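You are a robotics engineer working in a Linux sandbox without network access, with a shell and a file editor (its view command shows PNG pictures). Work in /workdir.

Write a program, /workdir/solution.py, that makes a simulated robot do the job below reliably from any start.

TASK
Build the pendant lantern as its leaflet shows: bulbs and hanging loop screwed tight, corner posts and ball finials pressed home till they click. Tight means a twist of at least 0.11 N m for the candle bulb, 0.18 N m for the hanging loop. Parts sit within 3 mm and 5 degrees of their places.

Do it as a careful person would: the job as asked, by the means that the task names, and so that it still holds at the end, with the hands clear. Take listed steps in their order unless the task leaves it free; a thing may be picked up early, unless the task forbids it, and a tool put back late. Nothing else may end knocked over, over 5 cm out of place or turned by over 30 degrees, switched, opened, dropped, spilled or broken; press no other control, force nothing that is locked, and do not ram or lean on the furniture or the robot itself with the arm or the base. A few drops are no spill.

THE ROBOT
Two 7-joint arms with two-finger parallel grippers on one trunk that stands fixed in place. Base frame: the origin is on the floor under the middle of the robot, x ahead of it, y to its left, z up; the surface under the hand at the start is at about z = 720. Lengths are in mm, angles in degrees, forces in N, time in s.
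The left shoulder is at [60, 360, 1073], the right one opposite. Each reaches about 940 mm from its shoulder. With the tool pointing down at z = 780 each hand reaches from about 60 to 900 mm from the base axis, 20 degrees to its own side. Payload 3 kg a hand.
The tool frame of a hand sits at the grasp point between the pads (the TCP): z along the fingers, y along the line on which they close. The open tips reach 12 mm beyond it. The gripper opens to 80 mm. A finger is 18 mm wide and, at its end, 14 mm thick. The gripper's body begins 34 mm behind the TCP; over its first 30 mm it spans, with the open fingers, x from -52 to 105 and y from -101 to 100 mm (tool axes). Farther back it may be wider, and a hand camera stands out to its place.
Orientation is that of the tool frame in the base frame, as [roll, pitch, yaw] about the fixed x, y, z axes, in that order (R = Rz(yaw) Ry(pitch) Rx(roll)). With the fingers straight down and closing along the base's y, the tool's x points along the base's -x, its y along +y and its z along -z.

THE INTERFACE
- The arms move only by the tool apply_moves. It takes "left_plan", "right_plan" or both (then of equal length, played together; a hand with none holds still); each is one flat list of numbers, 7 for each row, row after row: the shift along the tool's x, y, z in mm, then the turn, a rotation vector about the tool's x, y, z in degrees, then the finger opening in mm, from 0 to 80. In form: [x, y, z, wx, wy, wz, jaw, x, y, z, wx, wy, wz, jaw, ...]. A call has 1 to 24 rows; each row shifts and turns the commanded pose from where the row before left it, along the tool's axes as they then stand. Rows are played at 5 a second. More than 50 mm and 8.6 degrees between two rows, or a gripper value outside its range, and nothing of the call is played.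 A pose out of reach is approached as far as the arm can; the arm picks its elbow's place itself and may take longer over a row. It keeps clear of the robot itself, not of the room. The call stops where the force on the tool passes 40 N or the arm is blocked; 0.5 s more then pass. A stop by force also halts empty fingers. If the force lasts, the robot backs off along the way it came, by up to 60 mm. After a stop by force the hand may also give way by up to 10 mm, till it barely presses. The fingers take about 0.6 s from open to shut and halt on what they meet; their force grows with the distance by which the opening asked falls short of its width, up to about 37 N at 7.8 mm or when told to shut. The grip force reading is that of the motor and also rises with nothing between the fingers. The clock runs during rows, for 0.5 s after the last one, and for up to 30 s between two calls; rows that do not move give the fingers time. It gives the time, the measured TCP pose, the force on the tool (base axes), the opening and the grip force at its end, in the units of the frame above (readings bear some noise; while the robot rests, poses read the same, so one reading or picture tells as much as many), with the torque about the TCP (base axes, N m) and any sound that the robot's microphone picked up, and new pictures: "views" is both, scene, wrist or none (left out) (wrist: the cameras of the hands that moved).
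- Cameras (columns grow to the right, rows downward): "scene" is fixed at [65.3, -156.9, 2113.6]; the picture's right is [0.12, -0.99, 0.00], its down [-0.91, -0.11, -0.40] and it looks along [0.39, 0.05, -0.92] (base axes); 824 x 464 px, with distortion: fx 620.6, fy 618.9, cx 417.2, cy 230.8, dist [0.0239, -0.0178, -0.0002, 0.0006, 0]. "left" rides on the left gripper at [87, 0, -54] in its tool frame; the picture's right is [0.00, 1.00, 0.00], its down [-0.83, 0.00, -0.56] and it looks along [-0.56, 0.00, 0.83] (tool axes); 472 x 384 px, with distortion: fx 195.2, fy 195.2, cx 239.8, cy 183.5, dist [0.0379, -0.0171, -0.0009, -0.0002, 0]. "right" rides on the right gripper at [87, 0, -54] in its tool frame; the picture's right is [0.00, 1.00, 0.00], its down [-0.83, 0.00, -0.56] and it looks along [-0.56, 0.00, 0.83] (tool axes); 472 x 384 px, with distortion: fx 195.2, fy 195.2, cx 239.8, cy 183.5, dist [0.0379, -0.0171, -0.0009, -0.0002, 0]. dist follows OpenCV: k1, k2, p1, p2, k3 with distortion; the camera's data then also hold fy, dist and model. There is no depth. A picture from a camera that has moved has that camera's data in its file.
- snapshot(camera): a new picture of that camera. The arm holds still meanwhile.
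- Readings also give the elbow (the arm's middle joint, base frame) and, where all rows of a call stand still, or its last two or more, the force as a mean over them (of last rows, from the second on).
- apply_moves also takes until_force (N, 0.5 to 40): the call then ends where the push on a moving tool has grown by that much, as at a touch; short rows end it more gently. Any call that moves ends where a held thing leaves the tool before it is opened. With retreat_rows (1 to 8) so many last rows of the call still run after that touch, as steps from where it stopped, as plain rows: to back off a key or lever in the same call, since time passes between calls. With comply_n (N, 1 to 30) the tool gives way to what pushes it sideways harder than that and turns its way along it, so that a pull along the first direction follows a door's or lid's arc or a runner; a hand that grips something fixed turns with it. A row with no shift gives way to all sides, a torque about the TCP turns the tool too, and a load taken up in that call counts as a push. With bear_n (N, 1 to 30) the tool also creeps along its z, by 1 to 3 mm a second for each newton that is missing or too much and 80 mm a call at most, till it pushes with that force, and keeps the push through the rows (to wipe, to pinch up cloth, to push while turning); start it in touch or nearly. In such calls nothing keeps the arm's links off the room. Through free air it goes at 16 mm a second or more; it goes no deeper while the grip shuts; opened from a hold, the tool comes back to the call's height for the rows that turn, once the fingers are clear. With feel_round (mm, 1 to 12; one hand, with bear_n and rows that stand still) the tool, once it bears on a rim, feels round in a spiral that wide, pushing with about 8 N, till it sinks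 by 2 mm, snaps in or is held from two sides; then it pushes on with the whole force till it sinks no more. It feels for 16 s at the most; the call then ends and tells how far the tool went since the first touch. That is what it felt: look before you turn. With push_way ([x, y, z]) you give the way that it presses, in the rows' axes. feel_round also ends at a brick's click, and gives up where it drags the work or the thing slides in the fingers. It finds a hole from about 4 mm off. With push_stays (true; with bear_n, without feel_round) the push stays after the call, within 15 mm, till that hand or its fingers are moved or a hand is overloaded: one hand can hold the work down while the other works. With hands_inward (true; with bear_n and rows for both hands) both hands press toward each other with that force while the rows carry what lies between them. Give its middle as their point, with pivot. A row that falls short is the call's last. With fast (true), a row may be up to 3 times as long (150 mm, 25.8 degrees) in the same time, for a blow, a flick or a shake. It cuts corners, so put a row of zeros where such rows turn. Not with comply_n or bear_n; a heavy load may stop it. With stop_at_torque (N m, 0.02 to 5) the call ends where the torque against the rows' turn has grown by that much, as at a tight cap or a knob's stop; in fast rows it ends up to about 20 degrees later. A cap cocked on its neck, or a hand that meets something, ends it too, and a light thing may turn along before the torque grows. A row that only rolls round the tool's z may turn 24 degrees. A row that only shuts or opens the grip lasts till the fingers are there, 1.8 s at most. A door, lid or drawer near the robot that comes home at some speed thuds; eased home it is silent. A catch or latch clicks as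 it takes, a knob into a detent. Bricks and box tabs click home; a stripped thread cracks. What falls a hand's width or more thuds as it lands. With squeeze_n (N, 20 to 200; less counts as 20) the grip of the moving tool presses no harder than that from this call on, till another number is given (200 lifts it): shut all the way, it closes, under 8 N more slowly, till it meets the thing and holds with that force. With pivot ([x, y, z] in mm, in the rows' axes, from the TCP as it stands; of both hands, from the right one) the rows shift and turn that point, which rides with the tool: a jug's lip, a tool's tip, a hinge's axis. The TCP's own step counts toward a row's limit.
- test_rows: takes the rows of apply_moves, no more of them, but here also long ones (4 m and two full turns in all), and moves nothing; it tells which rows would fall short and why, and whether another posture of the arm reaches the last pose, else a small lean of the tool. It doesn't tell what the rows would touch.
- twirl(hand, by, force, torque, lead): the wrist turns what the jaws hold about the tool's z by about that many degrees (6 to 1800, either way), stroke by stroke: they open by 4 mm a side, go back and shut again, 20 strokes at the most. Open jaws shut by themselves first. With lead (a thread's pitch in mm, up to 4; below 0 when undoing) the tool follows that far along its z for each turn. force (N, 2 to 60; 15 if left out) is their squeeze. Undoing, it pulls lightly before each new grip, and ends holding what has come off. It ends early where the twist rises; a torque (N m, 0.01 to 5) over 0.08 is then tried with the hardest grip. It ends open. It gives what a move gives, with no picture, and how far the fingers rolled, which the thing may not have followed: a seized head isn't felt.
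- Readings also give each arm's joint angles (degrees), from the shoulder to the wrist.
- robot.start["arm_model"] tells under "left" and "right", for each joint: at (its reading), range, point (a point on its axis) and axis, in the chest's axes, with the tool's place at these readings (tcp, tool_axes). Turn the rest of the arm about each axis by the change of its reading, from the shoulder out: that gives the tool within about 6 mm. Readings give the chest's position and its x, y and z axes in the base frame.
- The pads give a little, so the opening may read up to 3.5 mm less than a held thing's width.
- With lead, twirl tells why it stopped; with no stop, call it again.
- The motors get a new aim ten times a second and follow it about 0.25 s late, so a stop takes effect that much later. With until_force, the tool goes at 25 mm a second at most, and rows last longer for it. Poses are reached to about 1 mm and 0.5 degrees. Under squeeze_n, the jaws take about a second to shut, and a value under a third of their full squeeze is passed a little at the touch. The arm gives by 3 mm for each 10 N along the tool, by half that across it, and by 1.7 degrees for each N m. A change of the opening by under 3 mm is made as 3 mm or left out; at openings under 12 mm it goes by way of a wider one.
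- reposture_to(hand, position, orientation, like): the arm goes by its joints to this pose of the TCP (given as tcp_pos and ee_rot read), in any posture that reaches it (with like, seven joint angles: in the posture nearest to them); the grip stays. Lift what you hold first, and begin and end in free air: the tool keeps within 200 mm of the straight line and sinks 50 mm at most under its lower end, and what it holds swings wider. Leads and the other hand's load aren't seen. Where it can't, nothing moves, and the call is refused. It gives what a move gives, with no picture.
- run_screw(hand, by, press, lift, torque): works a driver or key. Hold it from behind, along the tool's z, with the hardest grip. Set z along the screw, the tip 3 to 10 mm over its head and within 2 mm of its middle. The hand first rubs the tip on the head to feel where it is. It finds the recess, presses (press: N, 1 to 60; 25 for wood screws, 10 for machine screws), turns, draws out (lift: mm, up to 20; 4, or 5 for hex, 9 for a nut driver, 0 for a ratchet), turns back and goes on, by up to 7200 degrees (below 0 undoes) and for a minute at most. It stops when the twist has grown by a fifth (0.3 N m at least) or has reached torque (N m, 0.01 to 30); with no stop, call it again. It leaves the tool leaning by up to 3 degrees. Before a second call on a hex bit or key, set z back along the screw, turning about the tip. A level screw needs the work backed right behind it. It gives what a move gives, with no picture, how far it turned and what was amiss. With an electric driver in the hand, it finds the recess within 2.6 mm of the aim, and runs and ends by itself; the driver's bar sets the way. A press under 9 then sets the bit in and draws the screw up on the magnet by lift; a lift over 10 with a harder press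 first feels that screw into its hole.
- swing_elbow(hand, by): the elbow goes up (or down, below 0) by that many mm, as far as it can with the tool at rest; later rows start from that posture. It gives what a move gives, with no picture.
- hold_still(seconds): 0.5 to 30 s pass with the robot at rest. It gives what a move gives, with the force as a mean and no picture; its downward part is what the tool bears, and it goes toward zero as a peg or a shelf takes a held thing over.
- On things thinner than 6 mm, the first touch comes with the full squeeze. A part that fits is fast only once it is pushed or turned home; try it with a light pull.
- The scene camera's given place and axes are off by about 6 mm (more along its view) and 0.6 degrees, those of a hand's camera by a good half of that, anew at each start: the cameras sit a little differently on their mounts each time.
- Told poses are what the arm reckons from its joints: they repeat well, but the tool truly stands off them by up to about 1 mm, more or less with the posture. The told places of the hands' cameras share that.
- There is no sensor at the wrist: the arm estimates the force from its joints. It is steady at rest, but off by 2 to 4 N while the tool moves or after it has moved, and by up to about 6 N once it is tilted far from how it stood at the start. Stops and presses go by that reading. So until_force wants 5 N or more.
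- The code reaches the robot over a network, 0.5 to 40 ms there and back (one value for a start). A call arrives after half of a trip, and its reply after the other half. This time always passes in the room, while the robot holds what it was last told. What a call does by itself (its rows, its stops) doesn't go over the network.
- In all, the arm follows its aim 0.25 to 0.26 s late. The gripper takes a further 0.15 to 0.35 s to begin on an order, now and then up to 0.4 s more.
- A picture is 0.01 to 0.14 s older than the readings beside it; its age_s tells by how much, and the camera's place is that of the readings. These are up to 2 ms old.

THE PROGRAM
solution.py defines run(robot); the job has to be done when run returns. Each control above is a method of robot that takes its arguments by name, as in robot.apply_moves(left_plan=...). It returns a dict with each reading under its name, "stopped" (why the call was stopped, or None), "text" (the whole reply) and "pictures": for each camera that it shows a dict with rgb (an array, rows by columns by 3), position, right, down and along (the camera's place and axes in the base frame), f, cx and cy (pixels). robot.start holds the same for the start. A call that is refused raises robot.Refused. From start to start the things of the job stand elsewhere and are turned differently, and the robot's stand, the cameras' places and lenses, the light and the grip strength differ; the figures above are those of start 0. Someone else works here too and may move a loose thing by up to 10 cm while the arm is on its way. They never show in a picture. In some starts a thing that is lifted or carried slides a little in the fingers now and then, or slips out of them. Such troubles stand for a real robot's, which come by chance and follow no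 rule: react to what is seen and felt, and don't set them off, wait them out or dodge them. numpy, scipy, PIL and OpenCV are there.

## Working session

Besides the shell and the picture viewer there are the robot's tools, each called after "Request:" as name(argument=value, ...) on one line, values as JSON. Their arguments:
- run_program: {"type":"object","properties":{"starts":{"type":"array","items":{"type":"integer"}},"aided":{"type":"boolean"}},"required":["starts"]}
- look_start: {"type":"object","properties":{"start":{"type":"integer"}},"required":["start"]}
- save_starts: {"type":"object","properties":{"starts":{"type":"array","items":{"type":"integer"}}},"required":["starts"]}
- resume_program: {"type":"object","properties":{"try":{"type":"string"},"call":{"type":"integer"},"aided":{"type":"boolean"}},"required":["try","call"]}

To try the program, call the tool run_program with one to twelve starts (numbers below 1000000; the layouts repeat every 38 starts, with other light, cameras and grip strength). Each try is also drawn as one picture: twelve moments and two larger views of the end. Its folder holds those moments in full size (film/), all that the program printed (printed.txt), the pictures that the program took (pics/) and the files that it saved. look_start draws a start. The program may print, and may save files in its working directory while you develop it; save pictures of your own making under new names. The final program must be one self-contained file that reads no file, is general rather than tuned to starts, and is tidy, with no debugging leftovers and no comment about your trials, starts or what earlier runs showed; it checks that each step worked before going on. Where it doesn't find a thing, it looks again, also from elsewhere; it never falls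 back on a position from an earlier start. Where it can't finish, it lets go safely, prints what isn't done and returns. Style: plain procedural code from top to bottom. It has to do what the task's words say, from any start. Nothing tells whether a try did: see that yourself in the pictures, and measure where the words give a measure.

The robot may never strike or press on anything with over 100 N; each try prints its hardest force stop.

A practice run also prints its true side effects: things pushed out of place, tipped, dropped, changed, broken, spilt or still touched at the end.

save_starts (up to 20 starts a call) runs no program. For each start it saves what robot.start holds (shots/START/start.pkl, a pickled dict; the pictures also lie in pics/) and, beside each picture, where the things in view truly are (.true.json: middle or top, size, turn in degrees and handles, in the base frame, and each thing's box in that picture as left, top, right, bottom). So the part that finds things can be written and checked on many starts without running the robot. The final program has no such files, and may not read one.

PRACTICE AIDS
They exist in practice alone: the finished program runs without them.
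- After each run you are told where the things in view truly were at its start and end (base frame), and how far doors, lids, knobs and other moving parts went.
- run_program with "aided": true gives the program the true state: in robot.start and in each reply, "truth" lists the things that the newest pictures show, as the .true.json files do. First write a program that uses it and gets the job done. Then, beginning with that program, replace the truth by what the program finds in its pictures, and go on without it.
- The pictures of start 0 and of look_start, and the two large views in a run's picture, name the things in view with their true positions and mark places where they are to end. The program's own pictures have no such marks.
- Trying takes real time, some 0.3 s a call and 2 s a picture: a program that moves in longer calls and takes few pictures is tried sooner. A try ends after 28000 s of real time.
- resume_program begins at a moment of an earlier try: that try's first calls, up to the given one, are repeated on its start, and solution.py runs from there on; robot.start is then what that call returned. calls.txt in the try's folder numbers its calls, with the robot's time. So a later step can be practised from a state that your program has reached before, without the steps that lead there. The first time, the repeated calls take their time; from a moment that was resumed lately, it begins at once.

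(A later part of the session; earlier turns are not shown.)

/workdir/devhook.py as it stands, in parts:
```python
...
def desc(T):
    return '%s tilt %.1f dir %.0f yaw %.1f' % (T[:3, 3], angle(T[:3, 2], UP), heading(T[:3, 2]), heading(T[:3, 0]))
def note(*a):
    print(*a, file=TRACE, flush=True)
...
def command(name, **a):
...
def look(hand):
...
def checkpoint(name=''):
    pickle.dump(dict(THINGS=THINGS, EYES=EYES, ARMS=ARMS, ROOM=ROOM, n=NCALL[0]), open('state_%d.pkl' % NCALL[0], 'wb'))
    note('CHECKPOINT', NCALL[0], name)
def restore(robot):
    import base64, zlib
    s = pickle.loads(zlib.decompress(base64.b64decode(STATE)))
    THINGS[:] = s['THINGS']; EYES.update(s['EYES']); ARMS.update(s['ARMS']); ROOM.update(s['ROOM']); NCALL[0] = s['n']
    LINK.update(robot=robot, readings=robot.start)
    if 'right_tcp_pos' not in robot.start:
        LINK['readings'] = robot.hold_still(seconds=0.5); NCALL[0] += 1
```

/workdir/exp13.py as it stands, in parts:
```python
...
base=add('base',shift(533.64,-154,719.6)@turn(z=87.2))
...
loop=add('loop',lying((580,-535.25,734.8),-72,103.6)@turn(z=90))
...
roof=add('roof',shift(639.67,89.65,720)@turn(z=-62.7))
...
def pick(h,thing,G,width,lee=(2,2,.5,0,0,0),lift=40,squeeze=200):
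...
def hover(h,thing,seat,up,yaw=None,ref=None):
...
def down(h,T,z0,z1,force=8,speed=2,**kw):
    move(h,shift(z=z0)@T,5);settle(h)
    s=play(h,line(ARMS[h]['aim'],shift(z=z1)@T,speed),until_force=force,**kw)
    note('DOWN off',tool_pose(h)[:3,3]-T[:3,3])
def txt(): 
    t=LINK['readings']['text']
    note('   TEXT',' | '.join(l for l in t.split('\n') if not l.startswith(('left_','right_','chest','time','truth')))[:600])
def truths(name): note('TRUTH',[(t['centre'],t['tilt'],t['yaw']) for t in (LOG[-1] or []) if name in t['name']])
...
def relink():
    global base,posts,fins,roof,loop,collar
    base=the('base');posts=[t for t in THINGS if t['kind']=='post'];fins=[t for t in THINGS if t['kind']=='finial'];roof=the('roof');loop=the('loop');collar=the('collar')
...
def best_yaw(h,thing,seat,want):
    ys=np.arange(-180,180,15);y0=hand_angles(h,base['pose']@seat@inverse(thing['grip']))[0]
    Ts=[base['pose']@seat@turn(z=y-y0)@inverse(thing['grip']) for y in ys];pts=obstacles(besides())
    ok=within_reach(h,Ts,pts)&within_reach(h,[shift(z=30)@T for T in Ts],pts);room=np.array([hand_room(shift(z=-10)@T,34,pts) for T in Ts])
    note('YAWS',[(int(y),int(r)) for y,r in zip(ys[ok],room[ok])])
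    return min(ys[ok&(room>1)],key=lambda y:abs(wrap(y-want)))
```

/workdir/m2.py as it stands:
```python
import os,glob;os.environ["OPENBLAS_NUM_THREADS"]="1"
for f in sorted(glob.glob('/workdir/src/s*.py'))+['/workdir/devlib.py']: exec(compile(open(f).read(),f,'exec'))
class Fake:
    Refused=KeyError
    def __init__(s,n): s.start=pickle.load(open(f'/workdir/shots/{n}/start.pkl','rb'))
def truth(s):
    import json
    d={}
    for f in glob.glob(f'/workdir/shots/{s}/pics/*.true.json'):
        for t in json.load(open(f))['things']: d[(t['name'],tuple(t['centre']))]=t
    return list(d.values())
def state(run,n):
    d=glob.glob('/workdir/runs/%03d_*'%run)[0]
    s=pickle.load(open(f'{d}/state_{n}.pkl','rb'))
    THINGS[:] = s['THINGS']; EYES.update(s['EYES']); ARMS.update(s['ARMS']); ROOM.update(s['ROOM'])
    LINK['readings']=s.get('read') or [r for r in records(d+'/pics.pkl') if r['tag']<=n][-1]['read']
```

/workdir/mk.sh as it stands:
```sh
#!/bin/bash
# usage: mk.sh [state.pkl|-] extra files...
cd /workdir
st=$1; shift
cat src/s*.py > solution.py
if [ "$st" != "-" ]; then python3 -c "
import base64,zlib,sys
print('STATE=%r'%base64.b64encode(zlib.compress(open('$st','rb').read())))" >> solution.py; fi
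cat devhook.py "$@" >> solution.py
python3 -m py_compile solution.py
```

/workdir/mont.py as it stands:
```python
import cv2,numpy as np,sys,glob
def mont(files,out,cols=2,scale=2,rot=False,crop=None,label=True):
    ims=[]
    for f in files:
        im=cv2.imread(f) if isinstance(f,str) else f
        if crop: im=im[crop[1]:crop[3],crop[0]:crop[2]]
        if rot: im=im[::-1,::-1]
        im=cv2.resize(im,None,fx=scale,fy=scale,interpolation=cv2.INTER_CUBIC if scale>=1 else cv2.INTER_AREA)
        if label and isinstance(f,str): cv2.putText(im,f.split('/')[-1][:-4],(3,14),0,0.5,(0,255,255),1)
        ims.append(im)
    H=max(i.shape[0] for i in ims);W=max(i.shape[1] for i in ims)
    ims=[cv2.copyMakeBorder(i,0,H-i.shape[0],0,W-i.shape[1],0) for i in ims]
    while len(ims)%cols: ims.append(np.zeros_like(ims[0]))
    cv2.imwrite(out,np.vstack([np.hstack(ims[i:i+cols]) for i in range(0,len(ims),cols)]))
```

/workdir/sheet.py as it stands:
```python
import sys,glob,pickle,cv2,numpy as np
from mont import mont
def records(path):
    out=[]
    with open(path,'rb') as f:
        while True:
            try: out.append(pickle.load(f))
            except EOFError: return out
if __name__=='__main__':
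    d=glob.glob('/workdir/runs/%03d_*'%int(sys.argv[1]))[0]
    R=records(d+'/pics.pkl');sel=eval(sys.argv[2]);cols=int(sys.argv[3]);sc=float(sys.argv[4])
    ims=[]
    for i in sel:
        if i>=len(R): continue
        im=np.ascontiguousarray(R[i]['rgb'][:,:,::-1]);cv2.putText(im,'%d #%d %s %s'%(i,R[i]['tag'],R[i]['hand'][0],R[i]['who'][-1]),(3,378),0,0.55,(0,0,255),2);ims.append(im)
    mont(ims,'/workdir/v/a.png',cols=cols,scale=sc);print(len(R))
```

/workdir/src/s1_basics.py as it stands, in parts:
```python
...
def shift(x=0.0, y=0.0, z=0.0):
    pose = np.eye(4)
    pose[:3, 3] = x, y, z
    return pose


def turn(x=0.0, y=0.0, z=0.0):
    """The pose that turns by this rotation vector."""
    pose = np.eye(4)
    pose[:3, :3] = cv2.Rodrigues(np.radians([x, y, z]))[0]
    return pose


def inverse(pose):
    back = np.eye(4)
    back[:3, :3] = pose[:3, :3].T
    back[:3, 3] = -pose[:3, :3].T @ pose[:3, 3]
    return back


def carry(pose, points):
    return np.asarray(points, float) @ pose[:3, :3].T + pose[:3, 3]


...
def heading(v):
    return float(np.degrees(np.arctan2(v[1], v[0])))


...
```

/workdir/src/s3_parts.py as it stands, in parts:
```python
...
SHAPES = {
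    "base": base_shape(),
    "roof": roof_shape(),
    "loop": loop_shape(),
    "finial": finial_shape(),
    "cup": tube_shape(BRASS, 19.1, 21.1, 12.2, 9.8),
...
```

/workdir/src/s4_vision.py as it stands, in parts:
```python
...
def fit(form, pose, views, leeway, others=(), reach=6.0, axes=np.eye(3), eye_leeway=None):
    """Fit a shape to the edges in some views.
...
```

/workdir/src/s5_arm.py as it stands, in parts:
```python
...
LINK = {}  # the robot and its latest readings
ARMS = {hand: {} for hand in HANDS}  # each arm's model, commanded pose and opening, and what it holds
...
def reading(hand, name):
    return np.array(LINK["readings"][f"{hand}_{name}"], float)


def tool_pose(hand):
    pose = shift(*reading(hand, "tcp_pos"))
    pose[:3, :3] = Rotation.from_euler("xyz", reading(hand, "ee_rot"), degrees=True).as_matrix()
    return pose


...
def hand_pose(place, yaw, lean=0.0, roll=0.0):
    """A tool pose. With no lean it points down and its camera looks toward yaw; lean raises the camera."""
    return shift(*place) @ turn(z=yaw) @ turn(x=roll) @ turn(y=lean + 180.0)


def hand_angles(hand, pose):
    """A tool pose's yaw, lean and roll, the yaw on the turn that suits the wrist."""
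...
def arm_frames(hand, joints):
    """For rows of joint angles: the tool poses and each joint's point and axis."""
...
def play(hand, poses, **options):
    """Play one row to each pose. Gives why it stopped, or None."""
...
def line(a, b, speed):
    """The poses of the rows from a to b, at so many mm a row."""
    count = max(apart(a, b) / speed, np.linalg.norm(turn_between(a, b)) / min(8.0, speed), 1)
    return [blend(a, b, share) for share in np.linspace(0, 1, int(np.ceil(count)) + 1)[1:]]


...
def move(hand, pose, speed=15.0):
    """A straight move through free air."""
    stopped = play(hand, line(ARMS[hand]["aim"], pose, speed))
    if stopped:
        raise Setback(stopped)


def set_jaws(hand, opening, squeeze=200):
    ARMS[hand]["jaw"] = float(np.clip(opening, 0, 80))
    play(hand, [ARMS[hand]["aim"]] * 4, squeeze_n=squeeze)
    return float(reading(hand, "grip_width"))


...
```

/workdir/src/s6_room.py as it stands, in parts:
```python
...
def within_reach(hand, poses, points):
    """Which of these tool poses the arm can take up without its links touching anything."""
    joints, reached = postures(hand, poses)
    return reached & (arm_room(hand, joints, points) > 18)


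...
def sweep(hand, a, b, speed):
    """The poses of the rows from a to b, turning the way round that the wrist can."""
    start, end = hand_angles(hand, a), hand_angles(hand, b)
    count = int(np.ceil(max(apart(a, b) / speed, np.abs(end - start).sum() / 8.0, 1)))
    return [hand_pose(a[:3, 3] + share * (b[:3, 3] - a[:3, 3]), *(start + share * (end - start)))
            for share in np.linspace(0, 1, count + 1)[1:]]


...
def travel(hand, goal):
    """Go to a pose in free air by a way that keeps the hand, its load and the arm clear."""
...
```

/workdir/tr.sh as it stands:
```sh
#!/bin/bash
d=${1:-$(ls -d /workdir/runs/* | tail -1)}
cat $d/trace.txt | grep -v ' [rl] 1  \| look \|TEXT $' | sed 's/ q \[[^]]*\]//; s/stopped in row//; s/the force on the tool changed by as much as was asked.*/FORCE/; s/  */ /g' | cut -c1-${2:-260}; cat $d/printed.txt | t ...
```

```bash
cd /workdir && ./tr.sh | grep 'until\|squeeze\|^[^#]' | sed 's/FORCE/F/;s/np.int64//g' | cut -c1-460; python3 sheet.py 17 'range(0,8)' 4 0.95
```

```text
PICK collar [ 713.8 -121.9 719.6] tilt 0.0 dir 0 yaw 0.0 -> [ 713.6 -122.5 719.5] tilt 0.0 dir -76 yaw -0.0 0.9041095890410958
#8 t11 r 4 {'squeeze_n': 200} [ 714.5 -122.5 734.4] [-80. -0. 0.4] F [ 0.1 -0.9 0.7] w 29.8 26.0 
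YAWS [(-180, 12), (-165, 13), (-150, 12), (-135, 13), (-120, 13), (-75, 13), (-60, 12), (-45, 13), (-30, 13), (-15, 12), (0, 12), (15, 13), (30, 12), (45, 13), (60, 12), (75, 12), (90, 12), (105, 13), (120, 12), (135, 13), (150, 12), (165, 12)]
HOVER base [ 533.6 -154. 719.6] tilt 0.0 dir 0 yaw 87.2 0.0 held moved [-0.2 0.1 -0. ] [-0.1 -0.4 -0. ] 0.7333333333333333 mid [639.7 90.3 808.2] true ([639.0, 90.0, 809.0], 0, -163.0)
CHECKPOINT 12 
#15 t21 r 19 {'until_force': 6} [640. 89.7 805.4] [59.8 0. 0.2] F [-0.1 0.2 2.5] w 29.6 26.1 6 (right hand): F
DOWN off [ 0.3 -0. -1.3]
#16 t23 r 4 {'squeeze_n': 200} [640. 89.7 805.4] [60.3 -0. 0.2] F [0. 0.2 2.6] w 44.6 0.1 
DONE collar [248.3 -94.5 50.4] tilt 0.1 dir -136 yaw 52.8 0.8717948717948718 true ([639.0, 89.0, 778.0], 0, -162.0) ([534.0, -154.0, 765.0], 0, 87.0)
TRUTH [([639.0, 89.0, 778.0], 0, -162.0)]
CHECKPOINT 19 
PICK loop [ 580. -535.2 734.8] tilt 103.6 dir -72 yaw 18.0 -> [ 579.9 -534.6 734.6] tilt 102.9 dir -73 yaw 17.4 0.8613861386138614
#26 t36 r 4 {'squeeze_n': 200} [ 581.4 -542.9 737.4] [-72.2 44.8 -0.2] F [ 0.3 -1.2 0. ] w 24.6 26.2 
CHECKPOINT 29 
YAWS [(0, -7), (90, -7), (105, -1), (120, -1), (135, -2)]
Traceback (most recent call last):
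  File "solution.py", line 954, in run
    seat,T=hover(h,loop,seat,10,yaw=best_yaw(h,loop,seat,90))
                                    ~~~~~~~~^^^^^^^^^^^^^^^^
  File "solution.py", line 939, in best_yaw
    return min(ys[ok&(room>1)],key=lambda y:abs(wrap(y-want)))
ValueError: min() iterable argument is empty
5
```

```bash
cd /workdir && cat > exp.py <<'EOF'
def run(robot):
    restore(robot);relink();h='right'
    R=inverse(base['pose'])@roof['pose']
    seat=R@shift(z=72)
    pick(h,loop,hand_pose(carry(loop['pose'],(0,0,11))*(1,1,0)+(0,0,735),-72,60),24,lift=30,lee=(2,2,.3,1,1,5))
    look(h)
    checkpoint()
    seat,T=hover(h,loop,seat,10,yaw=best_yaw(h,loop,seat@shift(z=6),90))
    checkpoint()
    down(h,T,3,-25,speed=1.5,force=6)
    look(h)
    checkpoint()
    set_jaws(h,50);look(h)
    checkpoint();look(h)
EOF
./mk.sh runs/017_start13/state_19.pkl exp13.py exp.py
```

```text
(no output)
```

Request:
resume_program(try="017_start13", call=19, aided=true)

```text
start 13: the program crashed; ended at 55 s after 18 calls; force stops 3, the hardest at 64 N; side effects: ln crown is still touched; ln loop is still touched; picture: runs/018_start13/film.png
truly, at the start (base frame, mm): lantern base middle [534.0, -154.0, 765.0], turned 87.0 degrees; drip cup middle [894.0, -219.0, 726.0], turned 43.0 degrees; candle sleeve middle [701.0, -183.0, 747.0], turned 119.0 degrees; drip cup middle [546.0, -322.0, 726.0], turned 114.0 degrees; candle sleeve middle [403.0, -160.0, 747.0], turned 94.0 degrees; drip cup middle [747.0, -279.0, 726.0], turned -48.0 degrees; candle sleeve middle [433.0, -314.0, 747.0], turned 83.0 degrees; lantern roof middle [639.0, 89.0, 756.0], turned -63.0 degrees; crown collar middle [714.0, -122.0, 726.0], turned 58.0 degrees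; candle bulb middle [747.0, -450.0, 736.0], turned -144.0 degrees; candle bulb middle [400.0, -238.0, 736.0], turned -122.0 degrees; candle bulb middle [440.0, -482.0, 736.0], turned 155.0 degrees; corner post middle [547.0, 274.0, 825.0], turned -87.0 degrees; ball finial middle [431.0, 90.0, 729.0], turned -100.0 degrees; corner post middle [603.0, 277.0, 825.0], turned -87.0 degrees; ball finial middle [470.0, 34.0, 729.0], turned 123.0 degrees
truly, at the end (base frame, mm): lantern base middle [534.0, -154.0, 765.0], turned 87.0 degrees; drip cup middle [894.0, -219.0, 726.0], turned 43.0 degrees; candle sleeve middle [701.0, -183.0, 747.0], turned 119.0 degrees; drip cup middle [546.0, -322.0, 726.0], turned 114.0 degrees; candle sleeve middle [403.0, -160.0, 747.0], turned 94.0 degrees; drip cup middle [747.0, -279.0, 726.0], turned -48.0 degrees; candle sleeve middle [433.0, -314.0, 747.0], turned 83.0 degrees; lantern roof middle [637.0, 87.0, 756.0], turned -63.0 degrees; crown collar middle [637.0, 87.0, 778.0], turned -160.0 degrees; candle bulb middle [747.0, -450.0, 736.0], turned -144.0 degrees; candle bulb middle [400.0, -238.0, 736.0], turned -122.0 degrees; candle bulb middle [440.0, -482.0, 736.0], turned 155.0 degrees; corner post middle [547.0, 274.0, 825.0], turned -87.0 degrees; ball finial middle [431.0, 90.0, 729.0], turned -100.0 degrees; corner post middle [603.0, 277.0, 825.0], turned -87.0 degrees; ball finial middle [470.0, 34.0, 729.0], turned 123.0 degrees
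Traceback (most recent call last):
  File "solution.py", line 948, in run
    seat,T=hover(h,loop,seat,10,yaw=best_yaw(h,loop,seat@shift(z=6),90))
           ~~~~~^^^^^^^^^^^^^^^^^^^^^^^^^^^^^^^^^^^^^^^^^^^^^^^^^^^^^^^^
  File "solution.py", line 891, in hover
    travel(h,shift(z=up)@base['pose']@seat@inverse(thing['grip']))
    ~~~~~~^^^^^^^^^^^^^^^^^^^^^^^^^^^^^^^^^^^^^^^^^^^^^^^^^^^^^^^^
  File "solution.py", line 813, in travel
    raise Setback(f"the {hand} hand fell short")
<run_path>.Setback: the right hand fell short
```

```bash
cd /workdir && ./tr.sh | grep 'until\|squeeze\|^[^#]' | sed 's/FORCE/F/;s/np.int64//g' | cut -c1-460; python3 sheet.py 18 'range(0,6)' 3 1.2
```

```text
PICK loop [ 580. -535.2 734.8] tilt 103.6 dir -72 yaw 18.0 -> [ 580.1 -535.4 734.8] tilt 103.3 dir -72 yaw 17.9 0.6095238095238096
#27 t37 r 4 {'squeeze_n': 200} [ 582.9 -545.2 740.8] [-72.3 58.6 -0.1] F [-1.7 1.2 13.5] w 24.5 25.8 
CHECKPOINT 30 
YAWS [(15, 1), (30, 2), (45, 1), (75, 1), (90, 2), (105, 1), (120, 2), (135, 1)]
Traceback (most recent call last):
  File "solution.py", line 948, in run
    seat,T=hover(h,loop,seat,10,yaw=best_yaw(h,loop,seat@shift(z=6),90))
           ~~~~~^^^^^^^^^^^^^^^^^^^^^^^^^^^^^^^^^^^^^^^^^^^^^^^^^^^^^^^^
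  File "solution.py", line 891, in hover
    travel(h,shift(z=up)@base['pose']@seat@inverse(thing['grip']))
    ~~~~~~^^^^^^^^^^^^^^^^^^^^^^^^^^^^^^^^^^^^^^^^^^^^^^^^^^^^^^^^
  File "solution.py", line 813, in travel
    raise Setback(f"the {hand} hand fell short")
<run_path>.Setback: the right hand fell short
2
```

```bash
cd /workdir && cut -c1-330 runs/018_start13/trace.txt; cat runs/018_start13/printed.txt | head
```

```text
#20 t31 r 24  [ 590.8 -541.9  784.3] [-66.8  57.3  -0. ] F [-2.2 -0.6 -0.4] w 44.6 0.0 q [-30  56  -1  80  31  95  24]  
#21 t32 r 2  [ 588.6 -569.2  781.7] [-72.1  59.8   0. ] F [-1.6 -1.2 -0.5] w 44.6 0.0 q [-33  58  -1  77  34  97  26]  
#22 t32 r 1  [ 588.7 -569.2  781.9] [-72.1  59.7   0.1] F [-1.5 -1.2 -0.5] w 44.6 0.0 q [-33  58  -1  77  34  97  26]  
#23 look 0 ['<module>', 'run', 'pick']
PICK loop [ 580.  -535.2  734.8] tilt 103.6 dir -72 yaw 18.0 -> [ 580.1 -535.4  734.8] tilt 103.3 dir -72 yaw 17.9 0.6095238095238096
#24 t34 r 3  [ 582.3 -545.4  761. ] [-72.1  59.8   0.1] F [ 0.  -1.4 -0.2] w 44.6 0.0 q [-32  58   0  82  34  93  25]  
#25 t35 r 4  [ 582.7 -545.   740.9] [-72.4  58.7   0. ] F [-6.9  4.  13.7] w 44.6 0.1 q [-31  60   0  81  34  91  24]  
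#26 t36 r 1  [ 582.7 -544.9  740.6] [-72.3  58.4  -0.1] F [-6.3  4.3 12.7] w 44.6 0.0 q [-31  60  -1  81  34  90  24]  
#27 t37 r 4 {'squeeze_n': 200} [ 582.9 -545.2  740.8] [-72.3  58.6  -0.1] F [-1.7  1.2 13.5] w 24.5 25.8 q [-31  60   0  81  34  90  24]  
#28 t39 r 4  [ 582.7 -546.   764.1] [-72.2  60.2  -0. ] F [-1.3 -0.6 -2.6] w 24.5 25.8 q [-32  58   0  82  34  93  25]  
#29 t39 r 1  [ 582.8 -545.9  764. ] [-72.3  60.2   0. ] F [-1.3 -0.6 -2.6] w 24.5 25.9 q [-32  58   0  82  34  93  25]  
#30 look 1 ['_run_code', '<module>', 'run']
CHECKPOINT 30 
YAWS [(15, 1), (30, 2), (45, 1), (75, 1), (90, 2), (105, 1), (120, 2), (135, 1)]
#31 t45 r 24  [ 614.9 -177.   836.5] [23.3 -1.9  0.4] F [-0.4 -0.6 -0.1] w 24.5 26.3 q [  6  27  12 121  -9  31   1]  
#32 t49 r 17  [637.8  81.5 813.1] [ 90.1 -45.4   0.3] F [-0.2  0.3 -1.4] w 24.5 25.8 q [-15  71  55  98 -20  17 -64]  
#33 t50 r reposture_to  [635.   81.7 798.1] [ 92.6 -46.3  -1.9] F [-1.2 -0.2  1.7] w 24.5 25.6 q [-12  68  52  99  -3  15 -81] stopped (right hand): the force on the tool passed its limit at 64 N (the readings are from after the stop); the commanded pose is now the measured one {'stops so far': '1, the hardest at 64 N'}
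#34 t51 r 2  [639.8  81.7 809.3] [ 90.1 -44.9   0.1] F [ 0.7 -2.4 -1.5] w 24.5 26.5 q [-10  65  50  98  -2  16 -76]  {'stops so far': '1, the hardest at 64 N'}
#35 t53 r reposture_to  [635.2  78.8 797.9] [ 91.6 -46.1  -2.8] F [-1.6 -0.9  1. ] w 24.5 25.8 q [ -8  63  48 100  12  13 -91] stopped (right hand): the force on the tool passed its limit at 50 N (the readings are from after the stop); the commanded pose is now the measured one {'stops so far': '2, the hardest at 64 N'}
#36 t54 r 2  [638.8  82.3 809.8] [ 90.3 -45.    0.1] F [ 0.2 -0.2 -1.7] w 24.5 25.7 q [ -6  61  47  98  13  16 -86]  {'stops so far': '2, the hardest at 64 N'}
#37 t55 r reposture_to  [634.   78.2 797.9] [ 91.1 -46.   -2.9] F [-0.3 -1.   0.5] w 24.5 26.0 q [  -3   59   43   99   30   15 -103] stopped (right hand): the force on the tool passed its limit at 47 N (the readings are from after the stop); the commanded pose is now the measured one {'stops so far': '3, the hardest at 64 N'}
Traceback (most recent call last):
  File "solution.py", line 948, in run
    seat,T=hover(h,loop,seat,10,yaw=best_yaw(h,loop,seat@shift(z=6),90))
           ~~~~~^^^^^^^^^^^^^^^^^^^^^^^^^^^^^^^^^^^^^^^^^^^^^^^^^^^^^^^^
  File "solution.py", line 891, in hover
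    travel(h,shift(z=up)@base['pose']@seat@inverse(thing['grip']))
```

View /workdir/runs/018_start13/film.png

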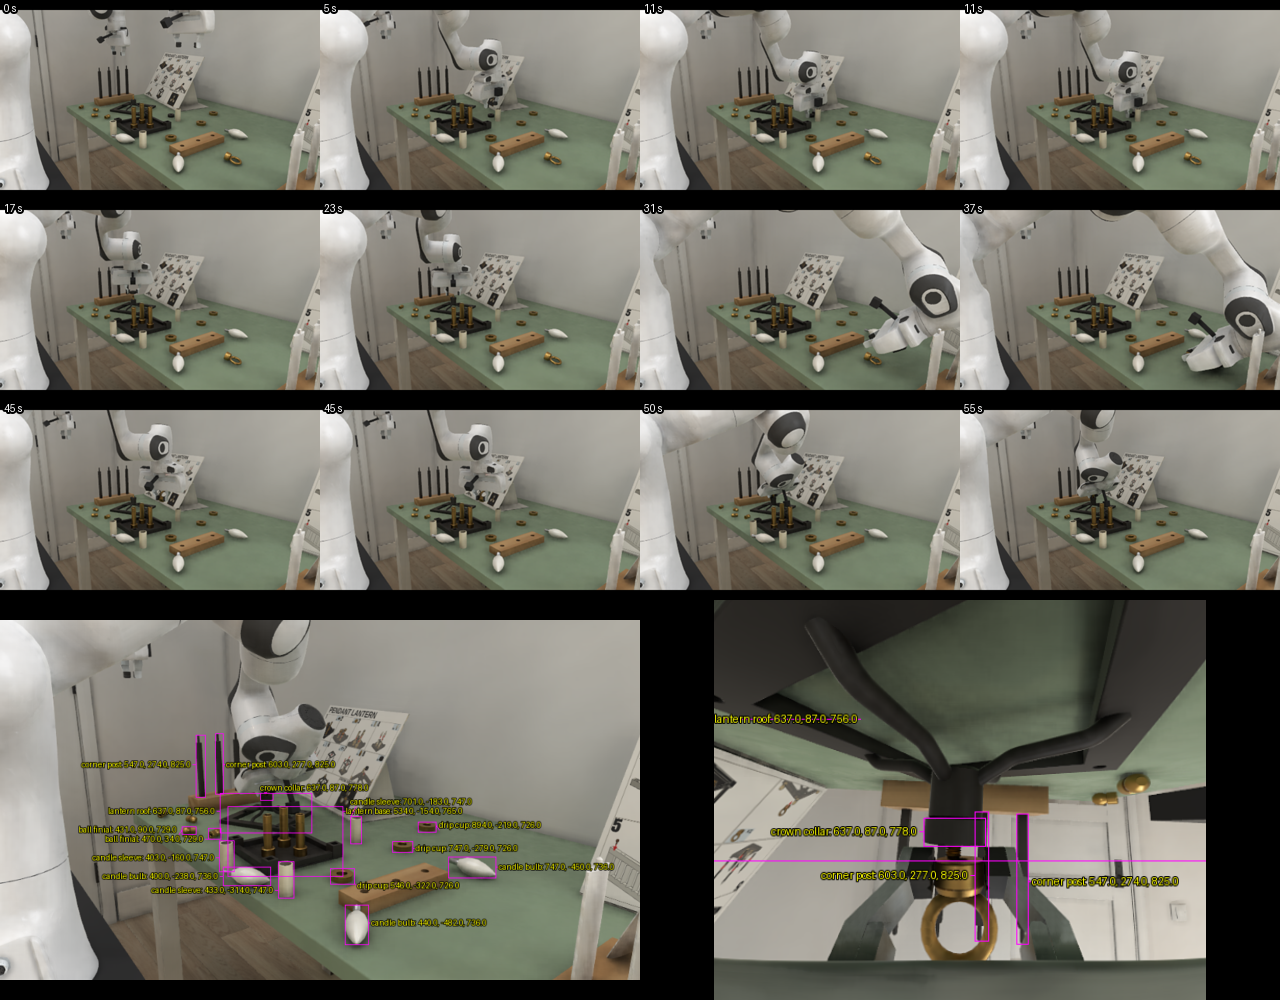

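```bash
cd /workdir && cat > t.py <<'EOF'
from m2 import *
import re
state(18,30)
def parse(f):
    out=[]
    for l in open(f):
        m=re.match(r'#(\d+) t\d+ ([lr]) (\w+) (\{.*?\})? *\[(.*?)\] \[(.*?)\] F .* q \[(.*?)\]',l)
        if m: out.append(({'l':'left','r':'right'}[m[2]],m[3],*[np.array(m[i].split(),float) for i in (5,6,7)],m[1]))
    return out
def track(h,q,poses,W=np.ones(7),k=0,q0=None):
    q=q.copy()
    for P in poses:
        for it in range(3):
            T,p,a=arm_frames(h,q[None]);T,p,a=T[0],p[0],a[0]
            e=np.hstack([(P[:3,3]-T[:3,3])/1000,Rotation.from_matrix(P[:3,:3]@T[:3,:3].T).as_rotvec()])
            J=np.hstack([np.cross(a,T[:3,3]-p)/1000,a]).T
            w=np.zeros(7) if (k==0 or it) else k*np.radians(q0-q)
            q+=np.degrees(w+W*(J.T@np.linalg.solve((J*W)@J.T+1e-6*np.eye(6),e-J@w)))
    return q
print(ARMS['right']['range'].T)
for f in sorted(glob.glob('runs/0[01]*/trace.txt')):
    last={}
    for h,n,p,a,q,c in parse(f):
        if h in last and n.isdigit() and int(n)>=7 and np.abs(q-last[h][2]).max()>25:
            P=sweep(h,hand_pose(last[h][0],*last[h][1]),hand_pose(p,*a),15)
            q1=track(h,last[h][2],P)
            print(f[5:8],c,h[0],last[h][2].astype(int),'->',q.astype(int),'minnorm err',(q1-q).round().astype(int))
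        last[h]=(p,a,q)
EOF
python3 t.py
```

```text
[[-164.  -99. -164.    6. -164.  -33. -209.]
 [ 164.   99.  164.  174.  164.  179.  119.]]
005 10 r [ -3  25   6 138  -9  18 -79] -> [  9  19   9 133  -8  28 -35] minnorm err [ 7  0 -5  0  5  0 -3]
005 20 r [  8   9  11 133  -4  38 -38] -> [  6   7   1 160   0  13   6] minnorm err [0 0 0 0 1 0 0]
005 28 r [  6   9   1 160   0  11   7] -> [ 12  15   8 133  -3  32 -38] minnorm err [-6  0  5  0 -3  0  2]
005 38 r [ 12  18   7 133  -5  30 -37] -> [-10  18 -11 144  56  47  24] minnorm err [ 1  0 -1  0  1  0  0]
005 39 r [-10  18 -11 144  56  47  24] -> [-20  19 -13 149  89  48  18] minnorm err [0 0 0 0 0 0 0]
006 5 r [ -3  24   6 138  -8  18 -80] -> [ 31  26 -22 137  27  21  45] minnorm err [0 0 0 0 0 0 0]
006 13 r [ 29  27 -20 137  29  20  43] -> [ 29  19  -9 133   6  28 -45] minnorm err [-8  0  8  0 -5  0  4]
006 23 r [ 28  15  -9 134   4  32 -44] -> [ 28   8 -19 160  11  13  -1] minnorm err [ 2 -1 -1  0  0  0  0]
006 31 r [ 29  10 -18 159  16  12  -5] -> [ 40  16 -19 133  10  32 -47] minnorm err [-11  -1  10   1  -5   0   3]
006 41 r [ 38  18 -17 133  10  30 -48] -> [ 16  22 -36 143  64  55  19] minnorm err [0 0 0 0 0 0 0]
006 42 r [ 16  22 -36 143  64  55  19] -> [  6  24 -38 149  93  58  18] minnorm err [-1  0  1  0  0 -1  0]
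006 51 r [-33  20   3 148  89  43  18] -> [-12  14  14 126  -3  42  46] minnorm err [ 9  0 -9  0  3  0 -3]
006 52 r [-12  14  14 126  -3  42  46] -> [-48  45  43 140 -67 -24 -10] minnorm err [ 54 -10 -52  -6  -4 -28  26]
007 65 r [-62  48  51 143 -77 -17  -8] -> [-49  29  68 131 -39  45  17] minnorm err [ 3 -3 -3  0  4 -2 -3]
009 10 l [  8   2   2 137   0  42  14] -> [ 30  19  18 117  -8  45  50] minnorm err [ 1  0 -1  0  1  0  0]
009 36 l [ 30  19  17 116  -8  46  50] -> [  6  10   2 126  -1  44  12] minnorm err [-1  0  1  0  0  0  0]
009 44 l [  6  10   2 126  -1  44  12] -> [ 35  29  21 100 -13  54  59] minnorm err [ 3 -1 -4  0  3 -1 -2]
011 75 l [  2  18   6 114  -2  48  12] -> [ 28  37  14  87 -10  57  42] minnorm err [ 0  0 -1  0  0  0  0]
011 85 l [ 28  34  14  86 -10  61  41] -> [ -4 -26 -11 144  -5  62 -12] minnorm err [ 0  0 -1  0  0  0  0]
011 105 r [  6  11   8 124  -2  44  17] -> [-14 -28 -16 144  -9  62 -25] minnorm err [0 0 0 0 1 0 0]
011 106 l [ -4 -26 -11 144  -5  62 -12] -> [  7  27  -1 101   1  53   9] minnorm err [ 1  0  0  0  0 -1  0]
011 114 l [  8  27  -1 101   0  52   9] -> [32 36  9 88 -6 56 40] minnorm err [ 1  0 -2  0  1  0 -1]
011 125 l [32 35  9 87 -6 58 40] -> [ 13  36  12 106 -12  38 -30] minnorm err [-3  1  4  0 -3  1  2]
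011 133 l [ 14  39  12 106 -13  37 -30] -> [ 28  33  25  87 -15  63 -37] minnorm err [ 0  0 -1  0  0 -1  0]
014 174 l [ -10   16   49  128 -104    5   92] -> [ -2 -26 -13 144  -6  62 -10] minnorm err [ 5 -1 -4  0 -3  1  2]
017 10 r [25 51 -5 89  6 41 96] -> [ 23  54  20  78 -20  52 -12] minnorm err [-1  0  2  0 -2  0  1]
017 20 r [ 22  50  21  79 -20  55 -13] -> [-28  47  -2  93  30  79  26] minnorm err [-1  0  1  0  0 -1  0]
018 31 r [-32  58   0  82  34  93  25] -> [  6  27  12 121  -9  31   1] minnorm err [ 1  0 -1  0  1  0 -1]
018 32 r [  6  27  12 121  -9  31   1] -> [-15  71  55  98 -20  17 -64] minnorm err [-1  0  1  0 -2  0  1]
```

```bash
cd /workdir && cat > exp.py <<'EOF'
def tidy_posture(h): pass
def run(robot):
    restore(robot);relink();h='right'
    R=inverse(base['pose'])@roof['pose']
    seat=R@shift(z=71)
    seat,T=hover(h,loop,seat,50,yaw=90)
    command('swing_elbow',hand=h,by=300);txt();ARMS[h].update(aim=tool_pose(h),rests=0)
    v=look(h);roof['pose'],a=fit(SHAPES['roof'],roof['pose'],[v],(2,2,1,0,0,1),[(SHAPES['loop'],v['tool']@loop['grip'])]);note(desc(roof['pose']),a)
    seat=inverse(base['pose'])@roof['pose']@shift(z=71)
    seat,T=hover(h,loop,seat,10,yaw=90)
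    checkpoint()
    down(h,T,3,-25,speed=1.5,force=6)
    look(h)
    checkpoint()
    loop['pose']=tool_pose(h)@loop['grip'];note(desc(loop['pose']))
    set_jaws(h,50);look(h);ARMS[h]['load']=None
    move(h,ARMS[h]['aim']@shift(z=-55));v=look(h)
    G=hand_pose(carry(loop['pose'],(0,0,34)),heading(loop['pose'][:3,0])+90)
    if not within_reach(h,[G],np.zeros((0,3)))[0] or abs(hand_angles(h,G)[0]-80)>90: G=G@turn(z=180)
    travel(h,shift(z=45)@G);v=look(h)
    loop['pose'],a=fit(SHAPES['loop'],loop['pose'],[v],(1,1,2,2,2,5));note(desc(loop['pose']),a)
    G=hand_pose(carry(roof['pose'],(0,0,0))*(1,1,0)+(0,0,loop['pose'][2,3]+34),hand_angles(h,G)[0])
    move(h,G,8);look(h)
    checkpoint()
    for i in range(10):
        r=command('twirl',hand=h,by=180,force=15,lead=1.25,torque=0.25);txt()
        ARMS[h].update(aim=tool_pose(h),jaw=float(reading(h,'grip_width')))
        look(h);truths('roof')
        if r['stopped']: break
EOF
./mk.sh runs/018_start13/state_30.pkl exp13.py exp.py
```

```text
(no output)
```

Request:
resume_program(try="018_start13", call=30, aided=true)

```text
start 13: the program ran to its end; ended at 244 s after 54 calls; force stops 0; side effects: none; picture: runs/019_start13/film.png
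truly, at the start (base frame, mm): lantern base middle [534.0, -154.0, 765.0], turned 87.0 degrees; drip cup middle [894.0, -219.0, 726.0], turned 43.0 degrees; candle sleeve middle [701.0, -183.0, 747.0], turned 119.0 degrees; drip cup middle [546.0, -322.0, 726.0], turned 114.0 degrees; candle sleeve middle [403.0, -160.0, 747.0], turned 94.0 degrees; drip cup middle [747.0, -279.0, 726.0], turned -48.0 degrees; candle sleeve middle [433.0, -314.0, 747.0], turned 83.0 degrees; lantern roof middle [639.0, 89.0, 756.0], turned -63.0 degrees; crown collar middle [714.0, -122.0, 726.0], turned 58.0 degrees; candle bulb middle [747.0, -450.0, 736.0], turned -144.0 degrees; candle bulb middle [400.0, -238.0, 736.0], turned -122.0 degrees; candle bulb middle [440.0, -482.0, 736.0], turned 155.0 degrees; corner post middle [547.0, 274.0, 825.0], turned -87.0 degrees; ball finial middle [431.0, 90.0, 729.0], turned -100.0 degrees; corner post middle [603.0, 277.0, 825.0], turned -87.0 degrees; ball finial middle [470.0, 34.0, 729.0], turned 123.0 degrees
truly, at the end (base frame, mm): lantern base middle [534.0, -154.0, 765.0], turned 87.0 degrees; drip cup middle [894.0, -219.0, 726.0], turned 43.0 degrees; candle sleeve middle [701.0, -183.0, 747.0], turned 119.0 degrees; drip cup middle [546.0, -322.0, 726.0], turned 114.0 degrees; candle sleeve middle [403.0, -160.0, 747.0], turned 94.0 degrees; drip cup middle [747.0, -279.0, 726.0], turned -48.0 degrees; candle sleeve middle [433.0, -314.0, 747.0], turned 83.0 degrees; lantern roof middle [638.0, 91.0, 756.0], turned -63.0 degrees; crown collar middle [638.0, 90.0, 778.0], turned -162.0 degrees; candle bulb middle [747.0, -450.0, 736.0], turned -144.0 degrees; candle bulb middle [400.0, -238.0, 736.0], turned -122.0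 degrees; candle bulb middle [440.0, -482.0, 736.0], turned 155.0 degrees; corner post middle [547.0, 274.0, 825.0], turned -87.0 degrees; ball finial middle [431.0, 90.0, 729.0], turned -100.0 degrees; corner post middle [603.0, 277.0, 825.0], turned -87.0 degrees; ball finial middle [470.0, 34.0, 729.0], turned 123.0 degrees
```

```bash
cd /workdir && grep -B1 swing runs/019_start13/trace.txt | cut -c1-250; ./tr.sh | grep 'until\|twirl\|squeeze\|^[^#]' | sed 's/FORCE/F/;s/np.int64//g' | cut -c1-260; python3 sheet.py 19 'range(0,12)' 4 0.95
```

```text
HOVER base [ 533.6 -154.   719.6] tilt 0.0 dir 0 yaw 87.2 0.0 held moved [0.2 0.  0.6] [ 0. -0. -0.] 0.7222222222222222 mid [639.   88.7 867.9] true None
#35 t50 r swing_elbow {'by': 300} [639.1  80.9 852.9] [ 89.9 -45.4   0.4] F [-0.9 -2.7 -0.7] w 24.5 26.6 q [  12   45   25   97   53   28 -108]  {'right hand out of reach, approached as far as the arm can': 'row 1'}
HOVER base [ 533.6 -154. 719.6] tilt 0.0 dir 0 yaw 87.2 0.0 held moved [0.2 0. 0.6] [ 0. -0. -0.] 0.7222222222222222 mid [639. 88.7 867.9] true None
 TEXT right hand out of reach, approached as far as the arm can: row 1
[639.2 88.6 719.9] tilt 0.0 dir 22 yaw -62.8 0.7345679012345679
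HOVER base [ 533.6 -154. 719.6] tilt 0.0 dir 0 yaw 87.2 0.0 held moved [-0.1 0. 0.1] [-0. -0. 0.] 0.7222222222222222 mid [639. 88.9 825.1] true None
CHECKPOINT 40 
#43 t56 r 19 {'until_force': 6} [639.5 80.2 798.8] [ 89.9 -45.1 -0. ] F [ 0. -0.3 -0.5] w 24.5 25.8 6 (right hand): F
DOWN off [ 0.3 -0.1 -0.9]
CHECKPOINT 45 
[639.5 88.6 790. ] tilt 0.2 dir -112 yaw 179.9
#46 t59 r 4 {'squeeze_n': 200} [639.5 80.2 798.9] [ 90. -44.7 0.1] F [-0.8 -0.5 -1.3] w 49.4 0.0 
[639.5 88.2 790.1] tilt 0.5 dir -120 yaw 178.0 0.86
CHECKPOINT 57 
#58 t85 r twirl {'by': 180, 'force': 15, 'lead': 1.25, 'torque': 0.25} [639. 88.4 823.6] [90.1 0.1 -0.2] F [-1. 0.3 0.8] w 55.1 0.2 {'fingers rolled': 180.0, 'strokes': 3}
 TEXT fingers rolled: 180.0 | strokes: 3
TRUTH [([639.0, 88.0, 756.0], 0, -63.0)]
#61 t104 r twirl {'by': 180, 'force': 15, 'lead': 1.25, 'torque': 0.25} [639.2 87.4 822.8] [89.8 0.2 -0.1] F [-0.9 -0.1 0.7] w 55.1 0.0 {'fingers rolled': 180.0, 'strokes': 3}
 TEXT fingers rolled: 180.0 | strokes: 3
TRUTH [([639.0, 88.0, 756.0], 0, -63.0)]
#64 t124 r twirl {'by': 180, 'force': 15, 'lead': 1.25, 'torque': 0.25} [638.8 87.4 822. ] [89.8 0.3 -0.4] F [-0.6 0.3 0.3] w 55.1 0.0 {'fingers rolled': 180.0, 'strokes': 3}
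 TEXT fingers rolled: 180.0 | strokes: 3
TRUTH [([639.0, 88.0, 756.0], 0, -64.0)]
#67 t144 r twirl {'by': 180, 'force': 15, 'lead': 1.25, 'torque': 0.25} [638.5 86.8 822.1] [89.9 0.2 -0.5] F [-0.2 0.9 1.1] w 55.1 0.2 {'fingers rolled': 180.0, 'strokes': 3}
 TEXT fingers rolled: 180.0 | strokes: 3
TRUTH [([638.0, 87.0, 756.0], 0, -64.0)]
#70 t163 r twirl {'by': 180, 'force': 15, 'lead': 1.25, 'torque': 0.25} [638.6 86.4 821.7] [89.8 0.1 -0.8] F [-1.5 0.3 1.6] w 55.1 0.0 {'fingers rolled': 180.0, 'strokes': 3}
 TEXT fingers rolled: 180.0 | strokes: 3
TRUTH [([638.0, 87.0, 756.0], 0, -64.0)]
#73 t182 r twirl {'by': 180, 'force': 15, 'lead': 1.25, 'torque': 0.25} [638.2 86.1 821.2] [89.9 0.4 -0.9] F [-0.7 0.3 0.9] w 55.2 0.0 {'fingers rolled': 180.0, 'strokes': 3}
 TEXT fingers rolled: 180.0 | strokes: 3
TRUTH [([638.0, 86.0, 756.0], 0, -64.0)]
#76 t202 r twirl {'by': 180, 'force': 15, 'lead': 1.25, 'torque': 0.25} [638.2 85. 820.5] [89.6 0.5 -1.3] F [-1.2 0.6 1.7] w 55.2 0.0 {'fingers rolled': 180.0, 'strokes': 3}
 TEXT fingers rolled: 180.0 | strokes: 3
TRUTH [([638.0, 86.0, 756.0], 0, -65.0)]
#79 t221 r twirl {'by': 180, 'force': 15, 'lead': 1.25, 'torque': 0.25} [637.8 84.5 819.2] [89.4 0.6 -1.1] F [-0.3 0.3 0.8] w 55.1 0.0 {'fingers rolled': 180.0, 'strokes': 3}
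 TEXT fingers rolled: 180.0 | strokes: 3
TRUTH [([638.0, 86.0, 756.0], 0, -65.0)]
#82 t242 r twirl {'by': 180, 'force': 15, 'lead': 1.25, 'torque': 0.25} [638.9 84.8 815.2] [91.7 1.3 0.6] F [-0.3 -0.1 1.1] w 6.7 26.4 the grip shut on nothing {'fingers rolled': 41.0, 'strokes': 1}
 TEXT fingers rolled: 41.0 | strokes: 1 | stopped: the grip shut on nothing
TRUTH [([638.0, 91.0, 756.0], 0, -63.0)]
17
```

```bash
cd /workdir && grep '^#3[1-6]' runs/019_start13/trace.txt | cut -c1-200; python3 sheet.py 19 '[2,3,4,6,7,8,11,14,15,16]' 5 0.8
```

```text
#31 t45 r 24  [ 622.2 -103.9  826.5] [ 42.3 -14.2   0.5] F [-0.6 -1.5 -0.5] w 24.5 26.2 q [  6  31  17 121 -11  16 -13]  
#32 t47 r 11  [639.2  80.5 852.9] [ 89.9 -45.4   0.1] F [-0.6 -1.8 -2.8] w 24.5 26.1 q [-17  66  57 101 -18  19 -63]  
#33 t48 r 1  [639.   80.6 852.7] [ 89.9 -45.3   0.1] F [-0.7 -1.8 -2.8] w 24.5 26.1 q [-17  66  57 101 -18  18 -63]  
#34 look 0 ['<module>', 'run', 'hover']
#35 t50 r swing_elbow {'by': 300} [639.1  80.9 852.9] [ 89.9 -45.4   0.4] F [-0.9 -2.7 -0.7] w 24.5 26.6 q [  12   45   25   97   53   28 -108]  {'right hand out of reach, approached as far as the arm
#36 t51 r 1  [639.   80.5 852.4] [ 89.9 -45.4   0.4] F [-1.5 -2.7 -1.2] w 24.5 25.5 q [  12   45   25   97   53   28 -108]  
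17
```

View /workdir/v/a.png

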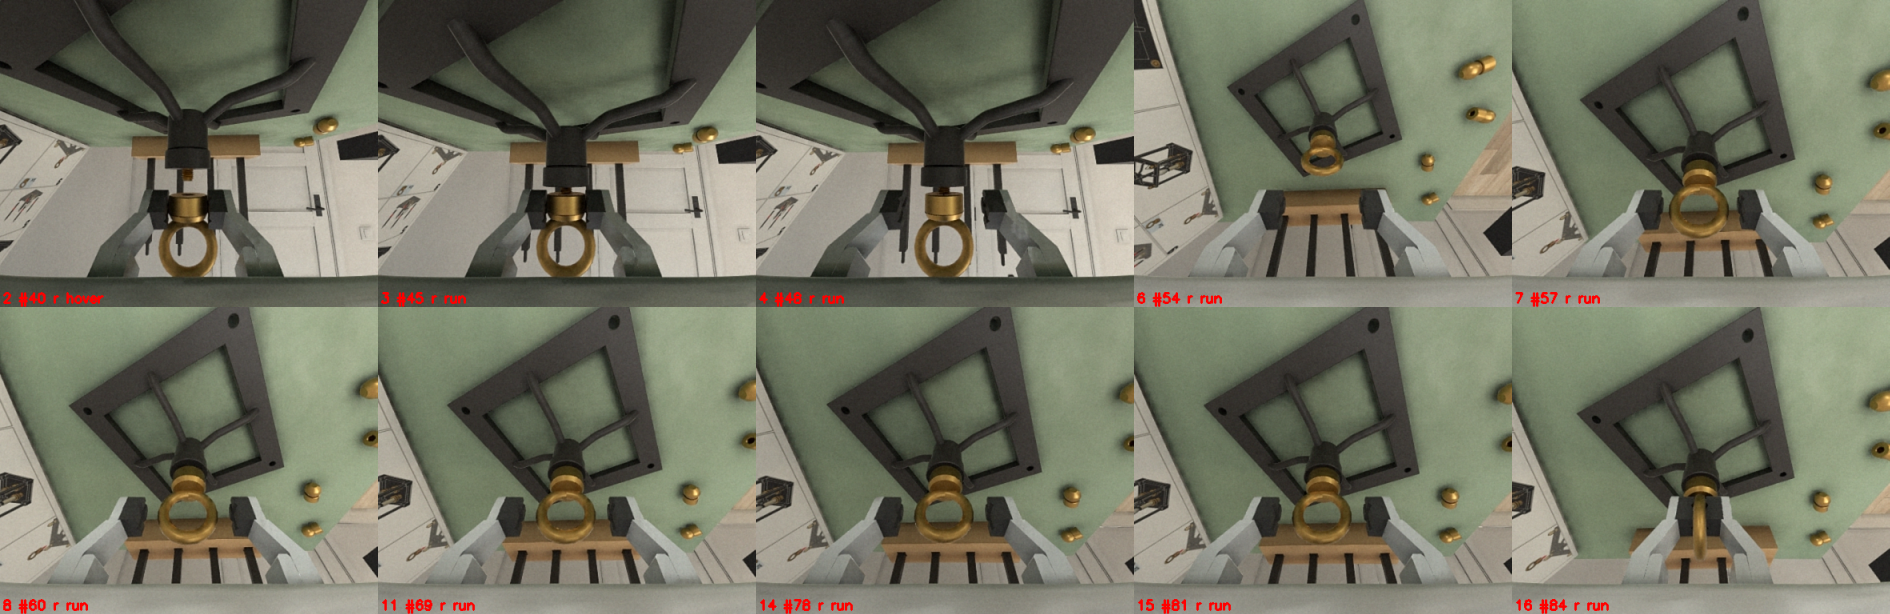

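```bash
cd /workdir && cat > exp.py <<'EOF'
def tidy_posture(h): pass
def tq(h): note('   torque',LINK['readings'][h+'_wrist_torque'])
def run(robot):
    restore(robot);relink();h='right'
    G=shift(z=9)@ARMS[h]['aim']@turn(z=-90)
    move(h,G,8)
    for t in (0.05,0.1,0.2):
        for sp in (2,8):
            play(h,line(ARMS[h]['aim'],G@turn(z=40*sp/2),sp),stop_at_torque=t);tq(h)
            move(h,G,8)
    look(h)
    for by in (360,360,360,360,360,360):
        r=command('twirl',hand=h,by=by,force=15,lead=1.25,torque=0.3);txt()
        ARMS[h].update(aim=tool_pose(h),jaw=float(reading(h,'grip_width')))
        v=look(h);truths('roof')
        if r['stopped']: break
    checkpoint()
    set_jaws(h,0);tq(h)
    for k in range(8):
        play(h,[ARMS[h]['aim']@turn(z=1.5)]*3);tq(h)
    look(h);truths('roof')
    set_jaws(h,40);move(h,shift(z=20)@ARMS[h]['aim']);v=look(h)
    P,a=fit(SHAPES['loop'],shift(*roof['pose'][:3,3])@shift(z=64)@turn(z=hand_angles(h,v['tool'])[0]),[v],(3,3,3,.1,.1,15));note(desc(P),a)
EOF
./mk.sh runs/019_start13/state_57.pkl exp13.py exp.py
```

```text
(no output)
```

Request:
resume_program(try="019_start13", call=57, aided=true)

```text
start 13: the program ran to its end; ended at 130 s after 33 calls; force stops 0; side effects: none; picture: runs/020_start13/film.png
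truly, at the start (base frame, mm): lantern base middle [534.0, -154.0, 765.0], turned 87.0 degrees; drip cup middle [894.0, -219.0, 726.0], turned 43.0 degrees; candle sleeve middle [701.0, -183.0, 747.0], turned 119.0 degrees; drip cup middle [546.0, -322.0, 726.0], turned 114.0 degrees; candle sleeve middle [403.0, -160.0, 747.0], turned 94.0 degrees; drip cup middle [747.0, -279.0, 726.0], turned -48.0 degrees; candle sleeve middle [433.0, -314.0, 747.0], turned 83.0 degrees; lantern roof middle [639.0, 89.0, 756.0], turned -63.0 degrees; crown collar middle [714.0, -122.0, 726.0], turned 58.0 degrees; candle bulb middle [747.0, -450.0, 736.0], turned -144.0 degrees; candle bulb middle [400.0, -238.0, 736.0], turned -122.0 degrees; candle bulb middle [440.0, -482.0, 736.0], turned 155.0 degrees; corner post middle [547.0, 274.0, 825.0], turned -87.0 degrees; ball finial middle [431.0, 90.0, 729.0], turned -100.0 degrees; corner post middle [603.0, 277.0, 825.0], turned -87.0 degrees; ball finial middle [470.0, 34.0, 729.0], turned 123.0 degrees
truly, at the end (base frame, mm): lantern base middle [534.0, -154.0, 765.0], turned 87.0 degrees; drip cup middle [894.0, -219.0, 726.0], turned 43.0 degrees; candle sleeve middle [701.0, -183.0, 747.0], turned 119.0 degrees; drip cup middle [546.0, -322.0, 726.0], turned 114.0 degrees; candle sleeve middle [403.0, -160.0, 747.0], turned 94.0 degrees; drip cup middle [747.0, -279.0, 726.0], turned -48.0 degrees; candle sleeve middle [433.0, -314.0, 747.0], turned 83.0 degrees; lantern roof middle [639.0, 88.0, 756.0], turned -62.0 degrees; crown collar middle [639.0, 88.0, 778.0], turned -162.0 degrees; candle bulb middle [747.0, -450.0, 736.0], turned -144.0 degrees; candle bulb middle [400.0, -238.0, 736.0], turned -122.0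 degrees; candle bulb middle [440.0, -482.0, 736.0], turned 155.0 degrees; corner post middle [547.0, 274.0, 825.0], turned -87.0 degrees; ball finial middle [431.0, 90.0, 729.0], turned -100.0 degrees; corner post middle [603.0, 277.0, 825.0], turned -87.0 degrees; ball finial middle [470.0, 34.0, 729.0], turned 123.0 degrees
```

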